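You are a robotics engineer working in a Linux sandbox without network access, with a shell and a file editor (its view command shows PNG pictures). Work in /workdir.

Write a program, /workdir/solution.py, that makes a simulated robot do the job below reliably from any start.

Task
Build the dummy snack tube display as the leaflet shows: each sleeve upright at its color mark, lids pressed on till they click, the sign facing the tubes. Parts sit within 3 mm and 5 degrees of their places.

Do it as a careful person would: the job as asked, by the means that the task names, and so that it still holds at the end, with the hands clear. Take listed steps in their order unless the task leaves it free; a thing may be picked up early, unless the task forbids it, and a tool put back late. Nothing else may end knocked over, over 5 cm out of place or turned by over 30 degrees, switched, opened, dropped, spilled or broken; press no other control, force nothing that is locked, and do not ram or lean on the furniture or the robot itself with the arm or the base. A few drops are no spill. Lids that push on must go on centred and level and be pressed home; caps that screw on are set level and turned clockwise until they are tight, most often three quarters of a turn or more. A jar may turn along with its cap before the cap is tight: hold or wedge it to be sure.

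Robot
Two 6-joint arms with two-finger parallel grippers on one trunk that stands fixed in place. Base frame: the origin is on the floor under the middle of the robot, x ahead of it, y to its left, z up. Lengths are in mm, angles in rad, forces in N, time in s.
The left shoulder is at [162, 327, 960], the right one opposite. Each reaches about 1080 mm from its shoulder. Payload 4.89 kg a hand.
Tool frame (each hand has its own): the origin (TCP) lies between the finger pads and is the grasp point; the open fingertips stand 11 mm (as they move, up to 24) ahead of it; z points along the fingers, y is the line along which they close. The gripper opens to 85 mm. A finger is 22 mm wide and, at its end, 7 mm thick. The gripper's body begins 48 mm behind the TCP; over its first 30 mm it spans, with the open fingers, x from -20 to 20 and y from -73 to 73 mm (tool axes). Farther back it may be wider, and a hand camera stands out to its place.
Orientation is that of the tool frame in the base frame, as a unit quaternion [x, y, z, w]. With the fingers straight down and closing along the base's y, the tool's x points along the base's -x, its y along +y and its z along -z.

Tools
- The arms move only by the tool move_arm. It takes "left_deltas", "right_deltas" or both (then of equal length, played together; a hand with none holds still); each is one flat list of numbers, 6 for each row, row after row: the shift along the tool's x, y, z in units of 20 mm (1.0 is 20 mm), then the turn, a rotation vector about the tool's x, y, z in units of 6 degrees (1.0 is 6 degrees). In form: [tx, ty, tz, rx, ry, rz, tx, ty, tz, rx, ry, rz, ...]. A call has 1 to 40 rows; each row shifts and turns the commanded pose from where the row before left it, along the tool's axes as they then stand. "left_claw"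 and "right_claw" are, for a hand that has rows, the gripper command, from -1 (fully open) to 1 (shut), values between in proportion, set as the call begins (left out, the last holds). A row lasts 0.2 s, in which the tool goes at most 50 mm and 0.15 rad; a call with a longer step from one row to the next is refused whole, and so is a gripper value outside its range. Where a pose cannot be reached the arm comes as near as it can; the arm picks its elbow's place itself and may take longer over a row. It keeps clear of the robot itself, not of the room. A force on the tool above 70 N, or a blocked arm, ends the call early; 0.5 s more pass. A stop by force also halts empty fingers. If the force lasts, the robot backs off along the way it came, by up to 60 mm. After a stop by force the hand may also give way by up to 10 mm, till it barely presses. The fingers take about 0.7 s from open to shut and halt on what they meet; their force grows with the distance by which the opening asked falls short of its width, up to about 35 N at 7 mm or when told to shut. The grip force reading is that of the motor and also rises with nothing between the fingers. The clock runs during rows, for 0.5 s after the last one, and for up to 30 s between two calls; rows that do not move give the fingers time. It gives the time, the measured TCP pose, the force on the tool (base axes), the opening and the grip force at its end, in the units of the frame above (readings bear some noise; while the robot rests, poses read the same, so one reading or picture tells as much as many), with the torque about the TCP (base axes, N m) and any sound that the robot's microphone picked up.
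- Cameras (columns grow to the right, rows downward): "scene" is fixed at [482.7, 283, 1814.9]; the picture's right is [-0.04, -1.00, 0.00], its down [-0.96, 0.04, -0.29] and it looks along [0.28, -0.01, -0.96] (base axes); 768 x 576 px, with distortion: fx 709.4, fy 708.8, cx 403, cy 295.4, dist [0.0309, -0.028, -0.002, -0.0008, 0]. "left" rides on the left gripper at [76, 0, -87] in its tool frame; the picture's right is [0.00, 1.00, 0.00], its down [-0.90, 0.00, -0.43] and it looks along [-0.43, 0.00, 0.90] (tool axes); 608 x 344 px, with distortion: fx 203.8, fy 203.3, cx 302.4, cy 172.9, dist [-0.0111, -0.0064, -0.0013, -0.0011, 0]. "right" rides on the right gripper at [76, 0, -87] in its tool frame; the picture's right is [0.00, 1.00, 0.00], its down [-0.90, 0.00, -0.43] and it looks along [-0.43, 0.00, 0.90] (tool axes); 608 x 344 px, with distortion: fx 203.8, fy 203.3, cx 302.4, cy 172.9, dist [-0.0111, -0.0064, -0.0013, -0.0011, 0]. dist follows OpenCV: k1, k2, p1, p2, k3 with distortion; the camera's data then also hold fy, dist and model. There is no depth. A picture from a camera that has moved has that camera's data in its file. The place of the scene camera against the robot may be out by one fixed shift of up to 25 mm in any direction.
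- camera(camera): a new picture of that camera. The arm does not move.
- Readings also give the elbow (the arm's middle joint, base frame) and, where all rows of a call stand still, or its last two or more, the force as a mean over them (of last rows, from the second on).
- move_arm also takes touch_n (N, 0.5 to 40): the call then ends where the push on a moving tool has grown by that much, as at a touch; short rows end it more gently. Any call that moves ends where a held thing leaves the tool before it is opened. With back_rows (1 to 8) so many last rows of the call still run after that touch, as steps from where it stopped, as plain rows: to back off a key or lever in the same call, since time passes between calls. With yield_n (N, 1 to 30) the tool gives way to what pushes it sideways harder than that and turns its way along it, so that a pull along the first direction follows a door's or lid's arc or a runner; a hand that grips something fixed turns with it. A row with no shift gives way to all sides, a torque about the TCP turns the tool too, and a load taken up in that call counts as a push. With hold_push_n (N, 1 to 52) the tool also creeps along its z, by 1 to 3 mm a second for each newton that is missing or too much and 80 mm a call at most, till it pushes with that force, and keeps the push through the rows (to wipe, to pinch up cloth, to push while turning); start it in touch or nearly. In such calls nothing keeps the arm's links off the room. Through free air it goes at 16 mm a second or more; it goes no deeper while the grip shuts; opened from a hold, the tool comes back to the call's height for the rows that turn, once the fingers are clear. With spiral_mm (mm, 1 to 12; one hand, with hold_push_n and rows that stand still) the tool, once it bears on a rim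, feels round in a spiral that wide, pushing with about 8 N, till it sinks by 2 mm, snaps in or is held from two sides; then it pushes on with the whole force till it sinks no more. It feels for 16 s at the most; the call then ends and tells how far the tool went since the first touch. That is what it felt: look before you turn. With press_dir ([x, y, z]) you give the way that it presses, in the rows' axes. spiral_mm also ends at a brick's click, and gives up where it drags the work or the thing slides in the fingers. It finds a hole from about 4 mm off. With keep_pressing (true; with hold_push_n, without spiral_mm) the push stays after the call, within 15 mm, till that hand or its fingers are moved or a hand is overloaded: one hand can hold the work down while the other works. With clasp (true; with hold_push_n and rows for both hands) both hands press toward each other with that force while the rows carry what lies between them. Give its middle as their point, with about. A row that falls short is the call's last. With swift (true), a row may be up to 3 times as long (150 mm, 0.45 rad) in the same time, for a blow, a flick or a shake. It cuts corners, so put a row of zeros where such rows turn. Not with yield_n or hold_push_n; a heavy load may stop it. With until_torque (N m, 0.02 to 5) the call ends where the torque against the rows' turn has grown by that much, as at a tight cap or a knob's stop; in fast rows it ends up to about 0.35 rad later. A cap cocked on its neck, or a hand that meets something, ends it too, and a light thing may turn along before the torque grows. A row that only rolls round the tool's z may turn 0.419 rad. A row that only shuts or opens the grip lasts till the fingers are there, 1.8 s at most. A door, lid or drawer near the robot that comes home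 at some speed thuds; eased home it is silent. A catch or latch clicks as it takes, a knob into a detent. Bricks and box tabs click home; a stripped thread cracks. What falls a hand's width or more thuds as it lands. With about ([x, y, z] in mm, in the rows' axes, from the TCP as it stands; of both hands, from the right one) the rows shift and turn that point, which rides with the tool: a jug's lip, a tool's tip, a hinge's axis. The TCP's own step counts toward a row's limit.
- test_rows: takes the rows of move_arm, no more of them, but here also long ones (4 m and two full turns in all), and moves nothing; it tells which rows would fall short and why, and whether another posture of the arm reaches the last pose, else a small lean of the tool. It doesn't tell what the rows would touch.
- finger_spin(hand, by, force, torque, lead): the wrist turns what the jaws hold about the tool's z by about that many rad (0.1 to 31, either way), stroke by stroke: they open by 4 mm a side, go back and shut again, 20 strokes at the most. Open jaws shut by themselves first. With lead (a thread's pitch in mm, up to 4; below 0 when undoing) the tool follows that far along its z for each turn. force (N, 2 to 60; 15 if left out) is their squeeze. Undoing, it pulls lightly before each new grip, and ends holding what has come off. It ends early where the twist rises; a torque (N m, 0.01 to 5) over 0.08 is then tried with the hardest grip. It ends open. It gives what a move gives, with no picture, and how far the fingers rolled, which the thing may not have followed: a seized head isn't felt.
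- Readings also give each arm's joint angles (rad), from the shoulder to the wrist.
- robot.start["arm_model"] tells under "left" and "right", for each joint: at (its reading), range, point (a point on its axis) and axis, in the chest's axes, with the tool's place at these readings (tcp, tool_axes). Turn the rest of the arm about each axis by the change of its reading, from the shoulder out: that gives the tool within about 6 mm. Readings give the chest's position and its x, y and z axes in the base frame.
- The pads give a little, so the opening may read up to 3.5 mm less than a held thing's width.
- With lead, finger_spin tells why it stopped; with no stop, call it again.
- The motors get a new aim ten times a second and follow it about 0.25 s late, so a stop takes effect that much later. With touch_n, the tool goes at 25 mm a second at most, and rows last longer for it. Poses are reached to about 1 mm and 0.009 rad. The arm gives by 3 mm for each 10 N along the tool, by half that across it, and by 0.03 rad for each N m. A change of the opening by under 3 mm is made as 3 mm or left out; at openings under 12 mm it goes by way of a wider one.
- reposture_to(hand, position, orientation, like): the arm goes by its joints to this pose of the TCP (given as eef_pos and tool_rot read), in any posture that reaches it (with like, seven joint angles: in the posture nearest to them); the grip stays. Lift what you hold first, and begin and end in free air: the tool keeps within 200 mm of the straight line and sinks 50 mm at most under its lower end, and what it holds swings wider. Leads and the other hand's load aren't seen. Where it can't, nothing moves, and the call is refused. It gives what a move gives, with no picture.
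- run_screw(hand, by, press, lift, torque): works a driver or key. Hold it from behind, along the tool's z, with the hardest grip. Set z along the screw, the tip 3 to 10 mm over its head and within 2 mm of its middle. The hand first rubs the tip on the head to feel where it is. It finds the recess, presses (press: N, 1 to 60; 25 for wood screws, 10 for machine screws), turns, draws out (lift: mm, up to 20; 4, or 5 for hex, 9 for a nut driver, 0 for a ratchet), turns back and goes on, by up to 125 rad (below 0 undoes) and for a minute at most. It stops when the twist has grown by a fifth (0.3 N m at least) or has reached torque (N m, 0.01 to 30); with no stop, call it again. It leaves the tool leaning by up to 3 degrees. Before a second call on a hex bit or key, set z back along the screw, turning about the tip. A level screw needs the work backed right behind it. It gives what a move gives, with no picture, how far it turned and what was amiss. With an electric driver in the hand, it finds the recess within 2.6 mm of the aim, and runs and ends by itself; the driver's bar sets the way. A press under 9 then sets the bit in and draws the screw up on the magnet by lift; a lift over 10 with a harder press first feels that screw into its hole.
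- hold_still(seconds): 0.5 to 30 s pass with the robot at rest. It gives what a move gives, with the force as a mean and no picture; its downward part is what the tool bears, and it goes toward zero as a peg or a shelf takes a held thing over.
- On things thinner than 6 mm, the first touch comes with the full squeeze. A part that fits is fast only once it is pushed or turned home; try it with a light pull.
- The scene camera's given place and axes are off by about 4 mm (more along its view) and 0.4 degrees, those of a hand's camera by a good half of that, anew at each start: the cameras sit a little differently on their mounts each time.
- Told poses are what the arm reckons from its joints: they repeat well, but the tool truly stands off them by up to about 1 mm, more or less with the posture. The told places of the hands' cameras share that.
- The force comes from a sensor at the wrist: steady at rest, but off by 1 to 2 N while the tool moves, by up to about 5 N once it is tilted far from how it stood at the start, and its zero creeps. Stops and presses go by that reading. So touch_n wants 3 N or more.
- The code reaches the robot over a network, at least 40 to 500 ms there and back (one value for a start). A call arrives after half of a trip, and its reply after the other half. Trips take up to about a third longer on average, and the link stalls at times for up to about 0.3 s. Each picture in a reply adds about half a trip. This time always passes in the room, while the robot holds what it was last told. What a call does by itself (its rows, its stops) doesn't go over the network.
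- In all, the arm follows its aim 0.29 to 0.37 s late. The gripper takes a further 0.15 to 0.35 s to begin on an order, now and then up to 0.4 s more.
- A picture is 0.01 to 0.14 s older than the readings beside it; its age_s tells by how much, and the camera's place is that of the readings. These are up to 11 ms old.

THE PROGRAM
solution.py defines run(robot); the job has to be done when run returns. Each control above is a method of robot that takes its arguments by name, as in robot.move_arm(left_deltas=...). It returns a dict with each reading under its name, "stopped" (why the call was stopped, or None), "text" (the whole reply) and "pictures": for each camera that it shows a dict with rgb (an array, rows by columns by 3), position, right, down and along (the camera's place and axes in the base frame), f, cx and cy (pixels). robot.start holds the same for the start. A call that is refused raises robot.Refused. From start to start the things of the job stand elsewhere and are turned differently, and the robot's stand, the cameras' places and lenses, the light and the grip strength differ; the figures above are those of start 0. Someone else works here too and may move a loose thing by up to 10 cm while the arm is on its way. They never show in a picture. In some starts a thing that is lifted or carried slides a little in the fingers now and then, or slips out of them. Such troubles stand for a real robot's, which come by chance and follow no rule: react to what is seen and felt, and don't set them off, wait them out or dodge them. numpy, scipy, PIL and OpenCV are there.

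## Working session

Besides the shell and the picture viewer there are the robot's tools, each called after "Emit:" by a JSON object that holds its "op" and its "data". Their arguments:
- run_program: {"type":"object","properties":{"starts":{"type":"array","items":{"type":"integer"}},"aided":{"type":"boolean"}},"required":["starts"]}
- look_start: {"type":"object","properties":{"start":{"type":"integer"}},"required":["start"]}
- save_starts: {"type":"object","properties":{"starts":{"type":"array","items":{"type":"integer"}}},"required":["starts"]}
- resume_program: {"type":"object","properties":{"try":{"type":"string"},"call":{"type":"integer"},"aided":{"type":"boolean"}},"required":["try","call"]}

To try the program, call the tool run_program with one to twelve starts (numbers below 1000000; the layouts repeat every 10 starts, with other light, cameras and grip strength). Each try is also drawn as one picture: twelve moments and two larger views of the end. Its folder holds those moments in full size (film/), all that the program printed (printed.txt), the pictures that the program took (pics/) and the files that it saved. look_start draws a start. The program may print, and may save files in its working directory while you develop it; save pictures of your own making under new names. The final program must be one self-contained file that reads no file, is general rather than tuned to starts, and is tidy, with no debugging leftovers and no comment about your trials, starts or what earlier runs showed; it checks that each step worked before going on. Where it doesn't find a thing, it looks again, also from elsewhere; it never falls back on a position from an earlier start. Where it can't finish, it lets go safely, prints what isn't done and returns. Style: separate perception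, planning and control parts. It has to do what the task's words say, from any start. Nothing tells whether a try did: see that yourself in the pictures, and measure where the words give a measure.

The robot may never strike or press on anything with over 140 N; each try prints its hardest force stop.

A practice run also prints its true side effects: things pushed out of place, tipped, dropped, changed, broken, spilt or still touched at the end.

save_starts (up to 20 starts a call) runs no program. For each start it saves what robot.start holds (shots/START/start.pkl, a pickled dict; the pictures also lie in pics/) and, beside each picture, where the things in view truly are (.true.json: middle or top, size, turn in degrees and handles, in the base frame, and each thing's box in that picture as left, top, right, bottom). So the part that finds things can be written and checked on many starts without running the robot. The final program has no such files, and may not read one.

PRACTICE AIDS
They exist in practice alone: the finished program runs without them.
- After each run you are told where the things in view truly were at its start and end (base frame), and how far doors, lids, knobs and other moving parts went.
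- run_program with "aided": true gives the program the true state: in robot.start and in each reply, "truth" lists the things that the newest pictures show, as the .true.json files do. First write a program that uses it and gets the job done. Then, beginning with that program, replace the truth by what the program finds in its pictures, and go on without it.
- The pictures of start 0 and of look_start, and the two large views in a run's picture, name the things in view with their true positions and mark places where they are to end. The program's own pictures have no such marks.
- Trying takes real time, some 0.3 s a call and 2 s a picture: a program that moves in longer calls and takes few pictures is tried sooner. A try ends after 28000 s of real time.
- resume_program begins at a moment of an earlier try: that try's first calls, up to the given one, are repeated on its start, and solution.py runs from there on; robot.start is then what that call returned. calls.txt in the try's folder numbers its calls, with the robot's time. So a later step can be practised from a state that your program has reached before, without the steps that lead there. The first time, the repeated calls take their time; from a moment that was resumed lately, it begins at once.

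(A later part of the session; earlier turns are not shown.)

Emit:
{"op": "run_program", "data": {"starts": [110,111,112,113,114,115,116,117,118,119]}}

```text
start 110: the program ran to its end; ended at 801 s after 309 calls; force stops 0; side effects: none; picture: runs/062_start110/film.png
truly, at the start (base frame, mm): display stand middle [809.0, 293.0, 751.0], turned -88.0 degrees; ballast weight middle [704.0, 99.0, 754.0], turned -179.0 degrees; wooden core middle [752.0, 489.0, 781.0], turned -59.0 degrees; green sleeve middle [754.0, 579.0, 783.0], turned 65.0 degrees; ballast weight middle [944.0, 350.0, 754.0], turned -56.0 degrees; wooden core middle [664.0, 391.0, 781.0], turned 46.0 degrees; pink sleeve middle [843.0, 582.0, 783.0], turned 11.0 degrees; ballast weight middle [680.0, 253.0, 754.0], turned 141.0 degrees; wooden core middle [870.0, 480.0, 781.0], turned 95.0 degrees; blue sleeve middle [668.0, 620.0, 783.0], turned -111.0 degrees; display sign middle [830.0, -108.0, 835.0], turned -162.0 degrees; tube lid middle [673.0, -7.0, 747.0], turned 149.0 degrees; tube lid middle [857.0, 92.0, 747.0], turned 74.0 degrees; tube lid middle [975.0, 64.0, 747.0], turned 166.0 degrees; sign rest middle [829.0, -105.0, 750.0], turned -72.0 degrees
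truly, at the end (base frame, mm): display stand middle [809.0, 293.0, 751.0], turned -88.0 degrees; ballast weight middle [799.0, 205.0, 772.0], turned -178.0 degrees; green sleeve middle [792.0, 379.0, 810.0], turned 35.0 degrees; ballast weight middle [792.0, 379.0, 772.0], turned -56.0 degrees; pink sleeve middle [795.0, 292.0, 810.0], turned -49.0 degrees; ballast weight middle [796.0, 292.0, 772.0], turned 141.0 degrees; blue sleeve middle [799.0, 205.0, 810.0], turned -112.0 degrees; display sign middle [853.0, 295.0, 836.0], turned -88.0 degrees; tube lid middle [792.0, 379.0, 848.0], turned 149.0 degrees; tube lid middle [795.0, 292.0, 848.0], turned 74.0 degrees; tube lid middle [799.0, 205.0, 848.0], turned 126.0 degrees
The display is built.

start 111: the program ran to its end; ended at 1295 s after 486 calls; force stops 0; side effects: none; picture: runs/062_start111/film.png
truly, at the start (base frame, mm): display stand middle [766.0, 323.0, 751.0], turned 139.0 degrees; ballast weight middle [652.0, 117.0, 754.0], turned -93.0 degrees; wooden core middle [744.0, 671.0, 781.0], turned 74.0 degrees; green sleeve middle [775.0, 570.0, 783.0], turned 13.0 degrees; ballast weight middle [967.0, 257.0, 754.0], turned 4.0 degrees; wooden core middle [856.0, 672.0, 781.0], turned 107.0 degrees; pink sleeve middle [954.0, 567.0, 783.0], turned 56.0 degrees; ballast weight middle [981.0, 132.0, 754.0], turned 146.0 degrees; wooden core middle [981.0, 396.0, 781.0], turned 44.0 degrees; blue sleeve middle [690.0, 515.0, 783.0], turned 151.0 degrees; display sign middle [877.0, -129.0, 835.0], turned -172.0 degrees; tube lid middle [745.0, -54.0, 747.0], turned 19.0 degrees; tube lid middle [800.0, 105.0, 747.0], turned -21.0 degrees; tube lid middle [882.0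, 6.0, 747.0], turned -92.0 degrees
truly, at the end (base frame, mm): display stand middle [755.0, 305.0, 751.0], turned 148.0 degrees; ballast weight middle [836.0, 271.0, 772.0], turned -84.0 degrees; green sleeve middle [835.0, 271.0, 810.0], turned -95.0 degrees; ballast weight middle [763.0, 317.0, 772.0], turned 13.0 degrees; pink sleeve middle [763.0, 316.0, 810.0], turned 56.0 degrees; ballast weight middle [688.0, 362.0, 772.0], turned 154.0 degrees; blue sleeve middle [689.0, 362.0, 810.0], turned 152.0 degrees; display sign middle [732.0, 267.0, 836.0], turned 148.0 degrees; tube lid middle [689.0, 362.0, 848.0], turned 19.0 degrees; tube lid middle [763.0, 316.0, 848.0], turned -21.0 degrees; tube lid middle [835.0, 271.0, 848.0], turned -92.0 degrees
adding a core: the stand is not where it was
setting a sleeve upright: the fingers met something on their way to the sleeve
setting a sleeve upright: the fingers met something on their way to the sleeve
The display is built.

start 112: the program ran to its end; ended at 718 s after 309 calls; force stops 0; side effects: none; picture: runs/062_start112/film.png
truly, at the start (base frame, mm): display stand middle [820.0, 306.0, 751.0], turned -90.0 degrees; ballast weight middle [956.0, 229.0, 754.0], turned 6.0 degrees; wooden core middle [711.0, 684.0, 781.0], turned 75.0 degrees; green sleeve middle [788.0, 551.0, 783.0], turned -105.0 degrees; ballast weight middle [670.0, 169.0, 754.0], turned -35.0 degrees; wooden core middle [972.0, 438.0, 781.0], turned -61.0 degrees; pink sleeve middle [967.0, 556.0, 783.0], turned -126.0 degrees; ballast weight middle [924.0, 116.0, 754.0], turned 13.0 degrees; wooden core middle [710.0, 444.0, 781.0], turned 36.0 degrees; blue sleeve middle [678.0, 566.0,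 783.0], turned 159.0 degrees; display sign middle [772.0, -129.0, 835.0], turned -150.0 degrees; tube lid middle [667.0, -6.0, 747.0], turned 3.0 degrees; tube lid middle [771.0, 86.0, 747.0], turned -99.0 degrees; tube lid middle [933.0, -35.0, 747.0], turned 97.0 degrees; mold panel middle [818.0, -443.0, 773.0], turned 0.0 degrees; mold panel middle [818.0, -479.0, 773.0], turned 0.0 degrees
truly, at the end (base frame, mm): display stand middle [820.0, 306.0, 751.0], turned -90.0 degrees; ballast weight middle [807.0, 306.0, 772.0], turned 7.0 degrees; green sleeve middle [807.0, 393.0, 810.0], turned -126.0 degrees; ballast weight middle [807.0, 392.0, 772.0], turned -35.0 degrees; pink sleeve middle [807.0, 306.0, 810.0], turned -115.0 degrees; ballast weight middle [805.0, 219.0, 772.0], turned 13.0 degrees; blue sleeve middle [805.0, 218.0, 810.0], turned 159.0 degrees; display sign middle [865.0, 306.0, 836.0], turned -90.0 degrees; tube lid middle [805.0, 218.0, 848.0], turned 3.0 degrees; tube lid middle [807.0, 306.0, 848.0], turned -99.0 degrees; tube lid middle [807.0, 393.0, 848.0], turned 67.0 degrees
The display is built.

start 113: the program ran to its end; ended at 668 s after 302 calls; force stops 0; side effects: none; picture: runs/062_start113/film.png
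truly, at the start (base frame, mm): display stand middle [851.0, 446.0, 751.0], turned -91.0 degrees; ballast weight middle [656.0, 307.0, 754.0], turned 160.0 degrees; wooden core middle [972.0, 466.0, 781.0], turned 116.0 degrees; green sleeve middle [710.0, 441.0, 783.0], turned 141.0 degrees; ballast weight middle [756.0, 173.0, 754.0], turned -173.0 degrees; wooden core middle [973.0, 265.0, 781.0], turned -42.0 degrees; pink sleeve middle [856.0, 688.0, 783.0], turned -175.0 degrees; ballast weight middle [909.0, 168.0, 754.0], turned 94.0 degrees; wooden core middle [986.0, 665.0, 781.0], turned -162.0 degrees; blue sleeve middle [690.0, 585.0, 783.0], turned -99.0 degrees; display sign middle [796.0, -123.0, 835.0], turned -146.0 degrees; tube lid middle [700.0, 14.0, 747.0], turned -34.0 degrees; tube lid middle [823.0, 87.0, 747.0], turned -166.0 degrees; tube lid middle [998.0, 71.0, 747.0], turned 53.0 degrees; sign rest middle [795.0, -120.0, 750.0], turned -56.0 degrees
truly, at the end (base frame, mm): display stand middle [851.0, 446.0, 751.0], turned -91.0 degrees; ballast weight middle [837.0, 446.0, 772.0], turned 160.0 degrees; green sleeve middle [837.0, 533.0, 810.0], turned 151.0 degrees; ballast weight middle [838.0, 533.0, 772.0], turned -174.0 degrees; pink sleeve middle [836.0, 446.0, 810.0], turned -175.0 degrees; ballast weight middle [835.0, 359.0, 772.0], turned 94.0 degrees; blue sleeve middle [835.0, 359.0, 810.0], turned -98.0 degrees; display sign middle [895.0, 446.0, 836.0], turned -91.0 degrees; tube lid middle [837.0, 533.0, 848.0], turned -34.0 degrees; tube lid middle [836.0, 446.0, 848.0], turned -168.0 degrees; tube lid middle [835.0, 359.0, 848.0], turned -16.0 degrees
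The display is built.

start 114: the program ran to its end; ended at 2019 s after 668 calls; force stops 0; side effects: none; picture: runs/062_start114/film.png
truly, at the start (base frame, mm): display stand middle [848.0, 307.0, 751.0], turned -68.0 degrees; ballast weight middle [649.0, 112.0, 754.0], turned -71.0 degrees; wooden core middle [666.0, 577.0, 781.0], turned 133.0 degrees; green sleeve middle [863.0, 606.0, 783.0], turned 169.0 degrees; ballast weight middle [671.0, 280.0, 754.0], turned 72.0 degrees; wooden core middle [687.0, 427.0, 781.0], turned -167.0 degrees; pink sleeve middle [969.0, 566.0, 783.0], turned 15.0 degrees; ballast weight middle [992.0, 1.0, 754.0], turned -50.0 degrees; wooden core middle [884.0, 501.0, 781.0], turned 166.0 degrees; blue sleeve middle [694.0, 665.0, 783.0], turned -46.0 degrees; display sign middle [916.0, -116.0, 835.0], turned -150.0 degrees; tube lid middle [768.0, 102.0, 747.0], turned -73.0 degrees; tube lid middle [707.0, -15.0, 747.0], turned 174.0 degrees; tube lid middle [892.0, 9.0, 747.0], turned 164.0 degrees
truly, at the end (base frame, mm): display stand middle [848.0, 307.0, 751.0], turned -68.0 degrees; ballast weight middle [867.0, 221.0, 772.0], turned -71.0 degrees; green sleeve middle [803.0, 382.0, 810.0], turned 169.0 degrees; ballast weight middle [834.0, 301.0, 772.0], turned 72.0 degrees; pink sleeve middle [834.0, 301.0, 810.0], turned 5.0 degrees; ballast weight middle [802.0, 382.0, 772.0], turned -49.0 degrees; blue sleeve middle [868.0, 221.0, 810.0], turned -46.0 degrees; display sign middle [632.0, 83.0, 741.0], turned -115.0 degrees; tube lid middle [834.0, 301.0, 848.0], turned -73.0 degrees; tube lid middle [803.0, 382.0, 848.0], turned 174.0 degrees; tube lid middle [868.0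, 221.0, 848.0], turned 155.0 degrees
setting up the sign: stopped in row 21 (right hand): the held thing left the tool; the commanded pose is now the measured one
finding the sign: not all things are found
finding all things: not all things are found
finding all things: not all things are found
finding all things: not all things are found
finding all things: not all things are found
finding all things: not all things are found
finding all things: not all things are found
finding all things: not all things are found
finding all things: not all things are found
finding all things: not all things are found
finding all things: not all things are found
Not done: the sign.

start 115: the program ran to its end; ended at 959 s after 370 calls; force stops 0; side effects: none; picture: runs/062_start115/film.png
truly, at the start (base frame, mm): display stand middle [824.0, 327.0, 751.0], turned 148.0 degrees; ballast weight middle [671.0, 128.0, 754.0], turned -96.0 degrees; wooden core middle [762.0, 520.0, 781.0], turned 113.0 degrees; green sleeve middle [760.0, 611.0, 783.0], turned 25.0 degrees; ballast weight middle [800.0, 138.0, 754.0], turned -56.0 degrees; wooden core middle [990.0, 556.0, 781.0], turned -38.0 degrees; pink sleeve middle [869.0, 545.0, 783.0], turned -87.0 degrees; ballast weight middle [968.0, 114.0, 754.0], turned -166.0 degrees; wooden core middle [829.0, 688.0, 781.0], turned 178.0 degrees; blue sleeve middle [687.0, 717.0, 783.0], turned -11.0 degrees; display sign middle [825.0, -119.0, 835.0], turned -164.0 degrees; tube lid middle [700.0, -27.0, 747.0], turned -20.0 degrees; tube lid middle [864.0, 47.0, 747.0], turned 97.0 degrees; tube lid middle [973.0, -12.0, 747.0], turned 40.0 degrees; sign rest middle [824.0, -117.0, 750.0], turned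 -74.0 degrees
truly, at the end (base frame, mm): display stand middle [824.0, 327.0, 751.0], turned 148.0 degrees; ballast weight middle [757.0, 385.0, 772.0], turned -95.0 degrees; green sleeve middle [905.0, 293.0, 810.0], turned 24.0 degrees; ballast weight middle [832.0, 339.0, 772.0], turned -59.0 degrees; pink sleeve middle [832.0, 339.0, 810.0], turned -87.0 degrees; ballast weight middle [906.0, 293.0, 772.0], turned -166.0 degrees; blue sleeve middle [757.0, 384.0, 810.0], turned -10.0 degrees; display sign middle [801.0, 288.0, 836.0], turned 148.0 degrees; tube lid middle [757.0, 384.0, 848.0], turned -20.0 degrees; tube lid middle [832.0, 339.0, 848.0], turned 97.0 degrees; tube lid middle [905.0, 293.0, 848.0], turned 40.0 degrees
adding a weight: stopped in row 5 (left hand): the held thing left the tool; the commanded pose is now the measured one
adding a weight: the weight is no longer there
adding a core: stopped in row 6 (left hand): the held thing left the tool; the commanded pose is now the measured one
The display is built.

start 116: the program ran to its end; ended at 741 s after 341 calls; force stops 0; side effects: none; picture: runs/062_start116/film.png
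truly, at the start (base frame, mm): display stand middle [811.0, 315.0, 751.0], turned -96.0 degrees; ballast weight middle [741.0, 103.0, 754.0], turned 85.0 degrees; wooden core middle [688.0, 439.0, 781.0], turned 8.0 degrees; green sleeve middle [883.0, 671.0, 783.0], turned 86.0 degrees; ballast weight middle [668.0, 287.0, 754.0], turned -87.0 degrees; wooden core middle [787.0, 562.0, 781.0], turned -103.0 degrees; pink sleeve middle [869.0, 553.0, 783.0], turned 1.0 degrees; ballast weight middle [951.0, 268.0, 754.0], turned -89.0 degrees; wooden core middle [970.0, 517.0, 781.0], turned -147.0 degrees; blue sleeve middle [687.0, 550.0, 783.0], turned -56.0 degrees; display sign middle [775.0, -130.0, 835.0], turned 157.0 degrees; tube lid middle [678.0, -18.0, 747.0], turned 162.0 degrees; tube lid middle [805.0, 21.0, 747.0], turned -95.0 degrees; tube lid middle [913.0, 104.0, 747.0], turned -164.0 degrees; sign rest middle [776.0, -128.0, 750.0], turned -113.0 degrees
truly, at the end (base frame, mm): display stand middle [811.0, 315.0, 751.0], turned -96.0 degrees; ballast weight middle [807.0, 404.0, 772.0], turned 84.0 degrees; green sleeve middle [806.0, 404.0, 810.0], turned 87.0 degrees; ballast weight middle [797.0, 316.0, 772.0], turned -86.0 degrees; pink sleeve middle [798.0, 317.0, 810.0], turned 1.0 degrees; ballast weight middle [789.0, 230.0, 772.0], turned -89.0 degrees; blue sleeve middle [789.0, 230.0, 810.0], turned -61.0 degrees; display sign middle [856.0, 311.0, 836.0], turned -96.0 degrees; tube lid middle [806.0, 404.0, 848.0], turned 172.0 degrees; tube lid middle [789.0, 230.0, 848.0], turned -95.0 degrees; tube lid middle [798.0, 317.0, 848.0], turned -164.0 degrees
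adding a sleeve: stopped in row 9 (left hand): the held thing left the tool; the commanded pose is now the measured one
The display is built.

start 117: the program ran to its end; ended at 786 s after 335 calls; force stops 0; side effects: none; picture: runs/062_start117/film.png
truly, at the start (base frame, mm): display stand middle [849.0, -453.0, 751.0], turned -98.0 degrees; ballast weight middle [751.0, -673.0, 754.0], turned 38.0 degrees; wooden core middle [608.0, -425.0, 781.0], turned 50.0 degrees; green sleeve middle [1053.0, -161.0, 783.0], turned 81.0 degrees; ballast weight middle [709.0, -306.0, 754.0], turned -92.0 degrees; wooden core middle [789.0, -208.0, 781.0], turned 12.0 degrees; pink sleeve middle [938.0, -234.0, 783.0], turned -98.0 degrees; ballast weight middle [475.0, -781.0, 754.0], turned -132.0 degrees; wooden core middle [1079.0, -256.0, 781.0], turned 105.0 degrees; blue sleeve middle [890.0, -134.0, 783.0], turned -68.0 degrees; display sign middle [510.0, -690.0, 835.0], turned 137.0 degrees; tube lid middle [542.0, -522.0, 747.0], turned -70.0 degrees; tube lid middle [632.0, -603.0, 747.0], turned 138.0 degrees; tube lid middle [786.0, -767.0, 747.0], turned 162.0 degrees; sign rest middle [512.0, -687.0, 750.0], turned -133.0 degrees
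truly, at the end (base frame, mm): display stand middle [849.0, -453.0, 751.0], turned -98.0 degrees; green sleeve middle [848.0, -365.0, 810.0], turned 140.0 degrees; ballast weight middle [836.0, -452.0, 772.0], turned -92.0 degrees; pink sleeve middle [836.0, -451.0, 810.0], turned -60.0 degrees; ballast weight middle [848.0, -365.0, 772.0], turned -129.0 degrees; blue sleeve middle [822.0, -538.0, 810.0], turned -68.0 degrees; display sign middle [894.0, -461.0, 836.0], turned -98.0 degrees; tube lid middle [822.0, -538.0, 848.0], turned -70.0 degrees; tube lid middle [836.0, -451.0, 848.0], turned 137.0 degrees; tube lid middle [848.0, -365.0, 848.0], turned 162.0 degrees; sign rest middle [512.0, -688.0, 750.0], turned -133.0 degrees; mold panel middle [316.0, -911.0, 773.0], turned -45.0 degrees
adding a sleeve: the sleeve is not where it was
The display is built.

start 118: the program ran to its end; ended at 814 s after 349 calls; force stops 0; side effects: none; picture: runs/062_start118/film.png
truly, at the start (base frame, mm): display stand middle [752.0, -418.0, 751.0], turned -133.0 degrees; ballast weight middle [657.0, -275.0, 754.0], turned -65.0 degrees; wooden core middle [823.0, -139.0, 781.0], turned 82.0 degrees; green sleeve middle [900.0, -195.0, 783.0], turned -89.0 degrees; ballast weight middle [617.0, -358.0, 754.0], turned -62.0 degrees; wooden core middle [867.0, -456.0, 781.0], turned 143.0 degrees; pink sleeve middle [926.0, -300.0, 783.0], turned 150.0 degrees; ballast weight middle [684.0, -633.0, 754.0], turned -21.0 degrees; wooden core middle [995.0, -360.0, 781.0], turned -9.0 degrees; blue sleeve middle [1014.0, -103.0, 783.0], turned -94.0 degrees; display sign middle [447.0, -695.0, 835.0], turned 126.0 degrees; tube lid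 middle [468.0, -528.0, 747.0], turned 131.0 degrees; tube lid middle [530.0, -457.0, 747.0], turned 41.0 degrees; tube lid middle [592.0, -703.0, 747.0], turned -92.0 degrees; sign rest middle [449.0, -693.0, 750.0], turned -144.0 degrees
truly, at the end (base frame, mm): display stand middle [752.0, -418.0, 751.0], turned -133.0 degrees; ballast weight middle [801.0, -345.0, 772.0], turned -65.0 degrees; green sleeve middle [801.0, -344.0, 810.0], turned -88.0 degrees; ballast weight middle [742.0, -409.0, 772.0], turned -62.0 degrees; pink sleeve middle [741.0, -409.0, 810.0], turned 139.0 degrees; ballast weight middle [683.0, -472.0, 772.0], turned -21.0 degrees; blue sleeve middle [683.0, -471.0, 810.0], turned -93.0 degrees; display sign middle [785.0, -450.0, 836.0], turned -133.0 degrees; tube lid middle [683.0, -471.0, 848.0], turned 131.0 degrees; tube lid middle [741.0, -409.0, 848.0], turned 41.0 degrees; tube lid middle [801.0, -344.0, 848.0], turned -92.0 degrees; sign rest middle [449.0, -693.0, 750.0], turned -144.0 degrees; mold panel middle [281.0, -876.0, 773.0], turned -45.0 degrees; mold panel middle [255.0, -902.0, 773.0], turned -45.0 degrees
The display is built.

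start 119: the program ran to its end; ended at 765 s after 306 calls; force stops 0; side effects: none; picture: runs/062_start119/film.png
truly, at the start (base frame, mm): display stand middle [845.0, 323.0, 751.0], turned 18.0 degrees; ballast weight middle [762.0, 106.0, 754.0], turned 88.0 degrees; wooden core middle [651.0, 690.0, 781.0], turned 162.0 degrees; green sleeve middle [764.0, 606.0, 783.0], turned 9.0 degrees; ballast weight middle [939.0, 98.0, 754.0], turned -85.0 degrees; wooden core middle [893.0, 515.0, 781.0], turned -138.0 degrees; pink sleeve middle [915.0, 658.0, 783.0], turned -120.0 degrees; ballast weight middle [946.0, -83.0, 754.0], turned 174.0 degrees; wooden core middle [658.0, 463.0, 781.0], turned 4.0 degrees; blue sleeve middle [661.0, 543.0, 783.0], turned 143.0 degrees; display sign middle [768.0, -104.0, 835.0], turned -169.0 degrees; tube lid middle [649.0, -1.0, 747.0], turned -68.0 degrees; tube lid middle [778.0, 1.0, 747.0], turned 179.0 degrees; tube lid middle [923.0, -2.0, 747.0], turned 171.0 degrees; sign rest middle [767.0, -101.0, 750.0], turned -79.0 degrees
truly, at the end (base frame, mm): display stand middle [845.0, 323.0, 751.0], turned 18.0 degrees; ballast weight middle [850.0, 310.0, 772.0], turned 88.0 degrees; green sleeve middle [767.0, 283.0, 810.0], turned 9.0 degrees; ballast weight middle [932.0, 338.0, 772.0], turned -86.0 degrees; pink sleeve middle [850.0, 311.0, 810.0], turned -120.0 degrees; ballast weight middle [768.0, 283.0, 772.0], turned 171.0 degrees; blue sleeve middle [932.0, 338.0, 810.0], turned 143.0 degrees; display sign middle [831.0, 366.0, 836.0], turned 18.0 degrees; tube lid middle [932.0, 338.0, 848.0], turned -68.0 degrees; tube lid middle [850.0, 311.0, 848.0], turned 178.0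 degrees; tube lid middle [767.0, 283.0, 848.0], turned -179.0 degrees
The display is built.
```

View /workdir/runs/062_start114/film.png

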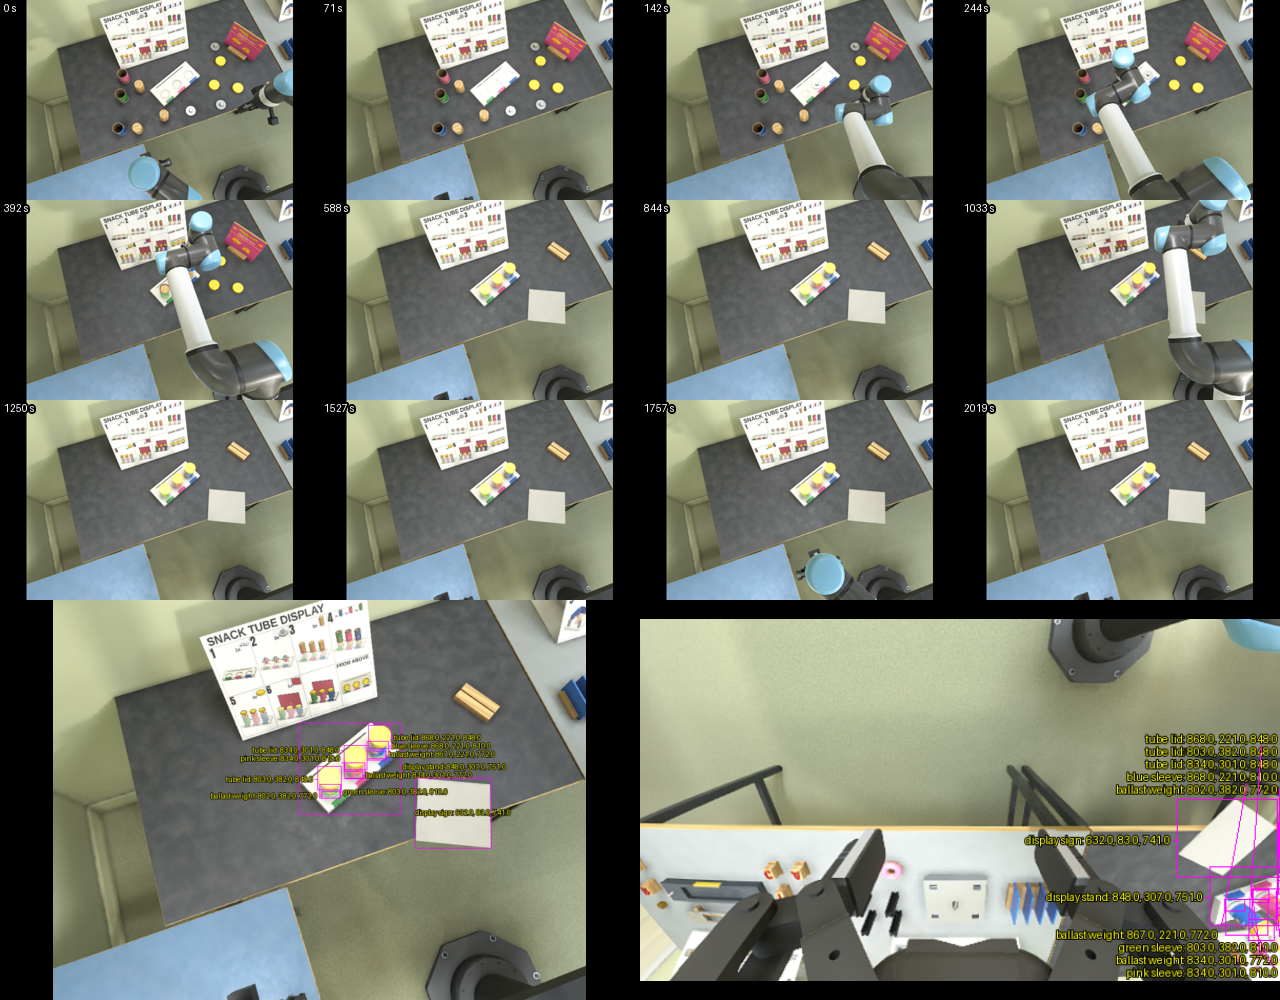

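```bash
cd /workdir/runs/062_start114; ls | head; ls pics | wc -l; grep -n "left the tool" calls.txt | head; wc -l calls.txt; sed -n 300,360p calls.txt | cut -c1-200
```

```text
calls.txt
film
film.png
pics
printed.txt
solution.py
598
668 calls.txt
300 722.6 s move_arm
301 722.7 s camera
302 728.2 s move_arm
303 728.4 s camera
304 736.3 s move_arm
305 736.5 s camera
306 742.0 s move_arm
307 742.1 s camera
308 747.9 s move_arm
309 748.0 s camera
310 755.6 s move_arm
311 755.8 s camera
312 761.2 s move_arm
313 761.3 s camera
314 766.2 s move_arm
315 766.3 s camera
316 771.4 s move_arm
317 771.6 s camera
318 777.6 s move_arm
319 777.8 s camera
320 783.7 s move_arm
321 783.9 s camera
322 790.0 s move_arm
323 790.2 s camera
324 795.8 s move_arm
325 795.9 s camera
326 798.9 s move_arm
327 799.1 s camera
328 803.1 s move_arm
329 803.3 s camera
330 806.5 s move_arm
331 806.6 s camera
332 841.5 s move_arm
333 843.5 s move_arm
334 843.6 s camera
335 853.8 s move_arm
336 853.9 s camera
337 856.0 s move_arm
338 861.6 s move_arm
339 861.8 s camera
340 869.7 s move_arm
341 869.8 s camera
342 875.6 s move_arm
343 875.7 s camera
344 881.3 s move_arm
345 881.5 s camera
346 889.0 s move_arm
347 889.2 s camera
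348 895.2 s move_arm
349 895.3 s camera
350 900.1 s move_arm
351 900.2 s camera
352 905.6 s move_arm
353 905.8 s camera
354 911.9 s move_arm
355 912.1 s camera
356 917.8 s move_arm
357 917.9 s camera
358 923.9 s move_arm
359 924.1 s camera
360 929.8 s move_arm
```

```bash
cd /workdir/runs/062_start114; cat printed.txt; ls film; awk '$2>500 && $2<620' calls.txt | tr '\n' ';'; ls pics | sed -n 1,6p; ls pics | grep png | awk -F_ '{print $1"_"$2}' | sed -n 95,135p | tr '\n' ' '
```

```text
setting up the sign: stopped in row 21 (right hand): the held thing left the tool; the commanded pose is now the measured one
finding the sign: not all things are found
finding all things: not all things are found
finding all things: not all things are found
finding all things: not all things are found
finding all things: not all things are found
finding all things: not all things are found
finding all things: not all things are found
finding all things: not all things are found
finding all things: not all things are found
finding all things: not all things are found
finding all things: not all things are found
Not done: the sign.
00_0s.png
01_71s.png
02_142s.png
03_244s.png
04_392s.png
05_588s.png
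06_844s.png
07_1033s.png
08_1250s.png
09_1527s.png
10_1757s.png
11_2019s.png
228 500.8 s move_arm;229 500.9 s camera;230 504.0 s move_arm;231 504.1 s camera;232 505.9 s move_arm;233 512.9 s move_arm;234 513.1 s camera;235 515.6 s move_arm;236 515.7 s camera;237 518.8 s move_arm;238 520.6 s move_arm;239 522.8 s move_arm;240 523.0 s camera;241 526.5 s move_arm;242 526.6 s camera;243 528.5 s move_arm;244 530.2 s move_arm;245 532.2 s move_arm;246 534.2 s move_arm;247 536.0 s move_arm;248 540.7 s move_arm;249 547.3 s move_arm;250 547.5 s camera;251 549.2 s move_arm;252 549.3 s camera;253 563.0 s move_arm;254 563.2 s camera;255 566.8 s move_arm;256 567.0 s camera;257 568.2 s move_arm;258 570.2 s move_arm;259 570.4 s camera;260 573.0 s move_arm;261 577.6 s move_arm;262 579.4 s move_arm;263 581.4 s move_arm;264 587.5 s move_arm;265 587.6 s camera;266 596.9 s move_arm;267 597.1 s camera;268 602.1 s move_arm;269 602.3 s camera;270 609.5 s move_arm;271 609.7 s camera;272 615.4 s move_arm;273 615.6 s camera;000_left.json
000_left.png
000_right.json
000_right.png
000_scene.json
000_scene.png
270_left.png 272_left.png 276_left.png 278_left.png 287_right.png 289_right.png 291_right.png 293_right.png 297_right.png 303_scene.png 305_left.png 307_left.png 309_left.png 311_left.png 314_left.png 316_left.png 318_left.png 320_left.png 322_left.png 324_left.png 327_left.png 329_left.png 331_left.png 333_left.png 335_left.png 337_left.png 340_scene.png 342_left.png 344_left.png 346_left.png 348_left.png 350_left.png 353_left.png 355_left.png 357_left.png 359_left.png 361_left.png 363_left.png 365_left.png 368_left.png 370_left.png 
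```

```bash
cd /workdir/dev; cat dbg.py; cat resume.py; cat build.sh; cat x_sign0.py; cat x_fault.py
```

```text
# ---------------------------------------------------------------- dev only
import pickle, time, builtins, sys, traceback
np.set_printoptions(precision=1, suppress=True, linewidth=220)
_trace = open('trace.txt', 'w')
def print(*a, **k):
    builtins.print('!!', *a, file=_trace, flush=True); builtins.print(*a)
def dbg(*a):
    builtins.print(*a, file=_trace, flush=True)
class D:
    log = []; job = None; truth = []; t0 = time.process_time()
def _caller():
    names = [f.name for f in traceback.extract_stack()[:-2] if hasattr(Job, f.name) and f.name not in ('run', 'look', 'look_from_above', 'go', 'travel')]
    return '/'.join(names[-2:])
_call0 = Hand._call
def _call(h, rows, **options):
    out = _call0(h, rows, **options); r = h.rig.readings
    o = ' '.join(f"{k.split('_')[0] if 'claw' not in k else 'open'}={round((1 - v) * 42.5) if 'claw' in k else v}" for k, v in options.items() if k != 'press_dir')
    extra = [l for l in r['text'].split('\n') if not l.startswith(('left_', 'right_', 'chest', 'time_s', 'left joints', 'right joints', 'stopped'))]
    e = Rotation.from_matrix(h.frame.R @ h.aim.R.T).as_rotvec() * 1000
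    dbg(f" . {r['time_s']} {_caller()} {h.name[0]} n{len(rows)} {o} p{h.frame.p} e{h.frame.p - h.aim.p} r{e.round(0).astype(int)} F{np.array(h._reading('contact_force'))} {('T%s' % (np.array(h._reading('torque'))*100).astype(int)) if 'sign' in _caller() else ''} w{h.opening}/{h.grip_force}", 'TOUCH' if 'as much as' in (out or '') else (out or '')[:150], extra or '')
    return out
Hand._call = _call
def _picture(rig, camera):
    reply = rig.robot.camera(camera=camera); p = dict(reply['pictures'][camera]); D.truth = reply.get('truth') or []
    p['rgb'] = cv2.imencode('.jpg' if D.jpg else '.png', np.asarray(p['rgb']), [cv2.IMWRITE_JPEG_QUALITY, 97] if D.jpg else [cv2.IMWRITE_PNG_COMPRESSION, 1])[1]
    D.log.append(dict(tag=_caller(), cam=camera, pic=p, truth=D.truth, world=pickle.dumps(_plain(D.job.world)), readings={k: v for k, v in rig.readings.items() if k not in ('pictures', 'text', 'truth', 'arm_model')}))
    dbg(f" # {len(D.log) - 1} {camera} {_caller()} cpu {time.process_time() - D.t0:.0f}")
    for t in D.truth:
        key = t['name']; c = np.array(t['centre'], float)
        if key == 'display sign' and 'sign' in _caller() and (st := [s for s in D.truth if s['name'] == 'display stand']):
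            q = standing(*st[0]['centre'], np.radians(st[0]['yaw'])).to_local(c) - [0, SLOT_Y, 85]
            if np.abs(q).max() < 50: dbg('   true sign in slot', q, 'tilt', t['tilt'])
        if t.get('tilt', 0) > 8 and key != 'leaflet': dbg('   TILTED', key, c, t['tilt'])
    return reply['pictures'][camera]
D.jpg = False
Rig.picture = _picture
def _plain(o):
    if isinstance(o, (list, tuple)): return [_plain(v) for v in o]
    if isinstance(o, dict): return {k: _plain(v) for k, v in o.items()}
    if isinstance(o, (World, Thing, Frame, Calibration, Arm, Grasp)): return dict({k: _plain(v) for k, v in vars(o).items()}, _type=type(o).__name__, _id=id(o))
    return o
NAMES = {'weight': 'weight', 'core': 'core', 'sleeve': 'sleeve', 'lid': 'lid', 'sign': 'display sign', 'stand': 'stand', 'rest': 'rest'}
def terr(kind, centre):
    c = [t for t in D.truth if t['name'].endswith(NAMES.get(kind, '?'))]
    if not c: return ''
    t = min(c, key=lambda t: np.linalg.norm(np.array(t['centre']) - centre))
    return f"err{centre - np.array(t['centre'])} tilt {t.get('tilt')}"
def _wrap(cls, name, show):
    f = getattr(cls, name)
    def g(*a, **k):
        t = time.process_time(); out = f(*a, **k); s = show(out, *a, **k)
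        if s: dbg(f"   {name} {s}" + (f" ({time.process_time() - t:.0f}s)" if time.process_time() - t > 2 else ''))
        return out
    setattr(cls, name, g)
def _things(w): return ' '.join(f"{t.kind[:2]}{(t.color or '')[:1]}({t.centre[0]:.0f},{t.centre[1]:.0f}{'' if t.upright else ',t%.0f' % np.degrees(t.frame.tilt)})" for t in w.things())
_wrap(World, 'survey', lambda o, w, *a, **k: ('' if w.is_complete() else 'LACKING ') + (_things(w) if D.__dict__.get('last') != (n := len(w.things())) else '') + (setattr(D, 'last', len(w.things())) or ''))
_wrap(World, 'measure', lambda o, w, v, p, **k: (f"{p.kind} {p.centre} {o} e{p.error:.1f} {terr(p.kind, p.centre)}" if o is False or sys._getframe(2).f_code.co_name == 'take' else ''))
_wrap(World, 'measure_stand', lambda o, w, *a: f"{o} {w.stand.frame.p} {np.degrees(w.stand.frame.yaw):.2f} {terr('stand', w.stand.centre)}")
_wrap(World, 'locate_stand', lambda o, w, v: f"{o} n{len(v)} {w.stand.frame.p} {np.degrees(w.stand.frame.yaw):.2f} {terr('stand', w.stand.centre)}")
_wrap(World, 'calibrate_hand', lambda o, w, n, v: f"{o} n{len(v)} z{w.table_z:.1f} {w.cameras[n].correction.p}")
_wrap(World, 'read_marks', lambda o, *a: str(o))
def _mk_held(name):
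    f = getattr(World, name)
    def _held(w, v, tool):
        g = w.grip; o = f(w, v, tool)
        dbg(f"   measure_held {o} " + ('same' if w.grip is g else f"SLID {w.grip.p - g.p} {np.degrees(angle_between(w.grip, g)):.1f}") + ' ' + terr(w.held.kind, w.held.centre))
        return o
    setattr(World, name, _held)
_mk_held('measure_held'); _mk_held('measure_held_sign')
_wrap(World, 'measure_placed', lambda o, w, v, p, i: f"{o} {w.stand.frame.to_local(p.frame.p)} {terr(p.kind, p.centre)}")
_wrap(World, 'locate', lambda o, w, p, v: f"{o} n{len(v)} {p.kind} {p.color or ''} {p.centre} tilt {np.degrees(p.frame.tilt):.0f} {terr(p.kind, p.centre)}")
_wrap(World, 'register', lambda o, w, v, s: f"{o} {v.frame.p - v.told.p}")
_wrap(World, 'sign_lean', lambda o, w: f"{o:.1f} foot {w.slot().to_local(w.sign.frame.p)}")
_wrap(World, 'measure_sign', lambda o, w, v: f"{o} {w.sign.centre} yaw {np.degrees(w.sign.frame.yaw):.1f} tilt {np.degrees(w.sign.frame.tilt):.1f} {terr('sign', w.sign.centre)}")
_wrap(Job, 'lower_sign', lambda o, *a: f'{o:.1f}')
_take0 = Job.take
def _take(job, hand, move):
    dbg(f"== {hand.name} {move.thing.kind} {move.thing.color or ''} {move.thing.centre} yaw/lean {np.degrees(tool_pose(move.pick)[3:5])} to {move.hover.p} {np.degrees(tool_pose(move.hover)[3:5])} cost {move.cost:.0f}")
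    return _take0(job, hand, move)
Job.take = _take
def _restore(o, memo):
    if isinstance(o, list): return [_restore(v, memo) for v in o]
    if isinstance(o, dict) and '_type' in o:
        if o['_id'] in memo: return memo[o['_id']]
        x = memo[o['_id']] = object.__new__(globals()[o['_type']])
        for k, v in o.items():
            if k[0] != '_': object.__setattr__(x, k, _restore(v, memo))
        return x
    if isinstance(o, dict): return {k: _restore(v, memo) for k, v in o.items()}
    return o
D.calls = 0; D.steps = []
class Counting:
    def __init__(s, robot): s._r = robot; s.start = robot.start; s.Refused = robot.Refused
    def __getattr__(s, n):
        f = getattr(s._r, n)
        def g(**k):
            D.calls += 1
            return f(**k)
        return g
_next0 = Job.next_step
def _next(job):
    out = _next0(job)
    state = dict(world=job.world, job={k: v for k, v in vars(job).items() if k not in ('rig', 'world', 'hand', 'helper')}, main=job.hand.name, snaps=job.rig.snaps,
                 hands=[{k: v for k, v in vars(h).items() if k != 'rig'} for h in job.rig.hands], readings={k: v for k, v in job.rig.readings.items() if k not in ('pictures', 'truth')})
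    D.steps.append((D.calls, out and out[0], pickle.dumps(_plain(state)))); dbg(f"--- step {len(D.steps) - 1} call {D.calls}: {out and out[0]}")
    return out
Job.next_step = _next
RESUME = None
def _job(robot):
    if not RESUME: return Job(robot)
    D.calls = RESUME[0]; s = _restore(pickle.loads(RESUME[2]), {})
    job, rig = object.__new__(Job), object.__new__(Rig); rig.robot, rig.readings, rig.hands, rig.snaps = robot, s['readings'], [], s.get('snaps', s['job']['snaps_before'])
    for v in s['hands']:
        h = object.__new__(Hand); vars(h).update(v, rig=rig); rig.hands.append(h)
    _R = Rig; globals()['Rig'] = lambda r: rig; Job.__init__(job, robot); globals()['Rig'] = _R
    for k, v in vars(World()).items(): vars(s['world']).setdefault(k, v)
    vars(job).update(s['job'], world=s['world']); job.hand, job.helper = sorted(rig.hands, key=lambda h: h.name != s['main'])
    return job
def run(robot):
    D.job = _job(Counting(robot))
    try:
        D.job.run()
    except Exception:
        print(traceback.format_exc())
    finally:
        pickle.dump(D.log, open('log.pkl', 'wb')); pickle.dump(D.steps, open('steps.pkl', 'wb'))
        builtins.print(f"t={D.job.rig.readings['time_s']:.0f} cpu={time.process_time() - D.t0:.0f} pics={len(D.log)}")
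import sys,pickle,glob,os
d=sorted(glob.glob(f'/workdir/runs/{sys.argv[1]}*'))[0]; S=pickle.load(open(d+'/steps.pkl','rb'))
s=S[int(sys.argv[2])] if sys.argv[2].lstrip('-').isdigit() else [s for s in S if s[1] and sys.argv[2] in s[1]][0]
os.system('sh /workdir/dev/build.sh dbg.py '+' '.join(sys.argv[3:]))
open('/workdir/solution.py','a').write(f'\nRESUME = {s!r}\n'); print('try',os.path.basename(d),'call',s[0],s[1])
cd /workdir/dev
cat p0_head.py p1_see.py p1_world.py p2_plan.py p3_ctl.py p4_job.py > ../solution.py
for f in "$@"; do cat $f >> ../solution.py; done
python3 -c "import ast;ast.parse(open('/workdir/solution.py').read())" && (python3 -m pyflakes ../solution.py 2>/dev/null | head)

_ns = Job.next_step
def _only(job):
    out = _ns(job)
    if out and out[0].startswith('adding'):
        return None if job.sign_home else ("setting up the sign", job.add_sign)
    return out
Job.next_step = _only

FAULT = dict(weight=0.25, core=0.35, sleeve=0.35, lid=0.3, sign=0.0); FSEED = 1
_carry0 = Job.carry
def _carry(job, hand, hover):
    if not hasattr(D, 'rng'):
        D.rng = np.random.default_rng(FSEED + int(job.rig.robot.start['pictures']['scene']['f'] * 1000)); D.faults = 0
    kind = job.world.held.kind
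    if D.rng.random() > FAULT[kind] * (1 if job.attempt == 0 else 0.3) or D.faults >= 5:
        return _carry0(job, hand, hover)
    D.faults += 1
    world, planner, (lift, grasp) = job.world, job.planner(hand), job.lift(hand)
    way = carrying_way(planner, world.held, grasp, lift, hover)
    if way is None: raise Trouble("there is no way")
    hand.line(lift, step=7.0)
    frames = planner.frames_along(way, 22.0); k = int(D.rng.random() * len(frames))
    if k: hand.follow(frames[:k])
    hand.follow(frames[k:k + 3], opening=grasp.width + 5)
    hand.grip(grasp.width - grasp.squeeze)
    raise Lost(f"FAULT {kind} at {k}/{len(frames)} z {(hand.frame @ world.grip).p[2] - 740:.0f}")
Job.carry = _carry
```

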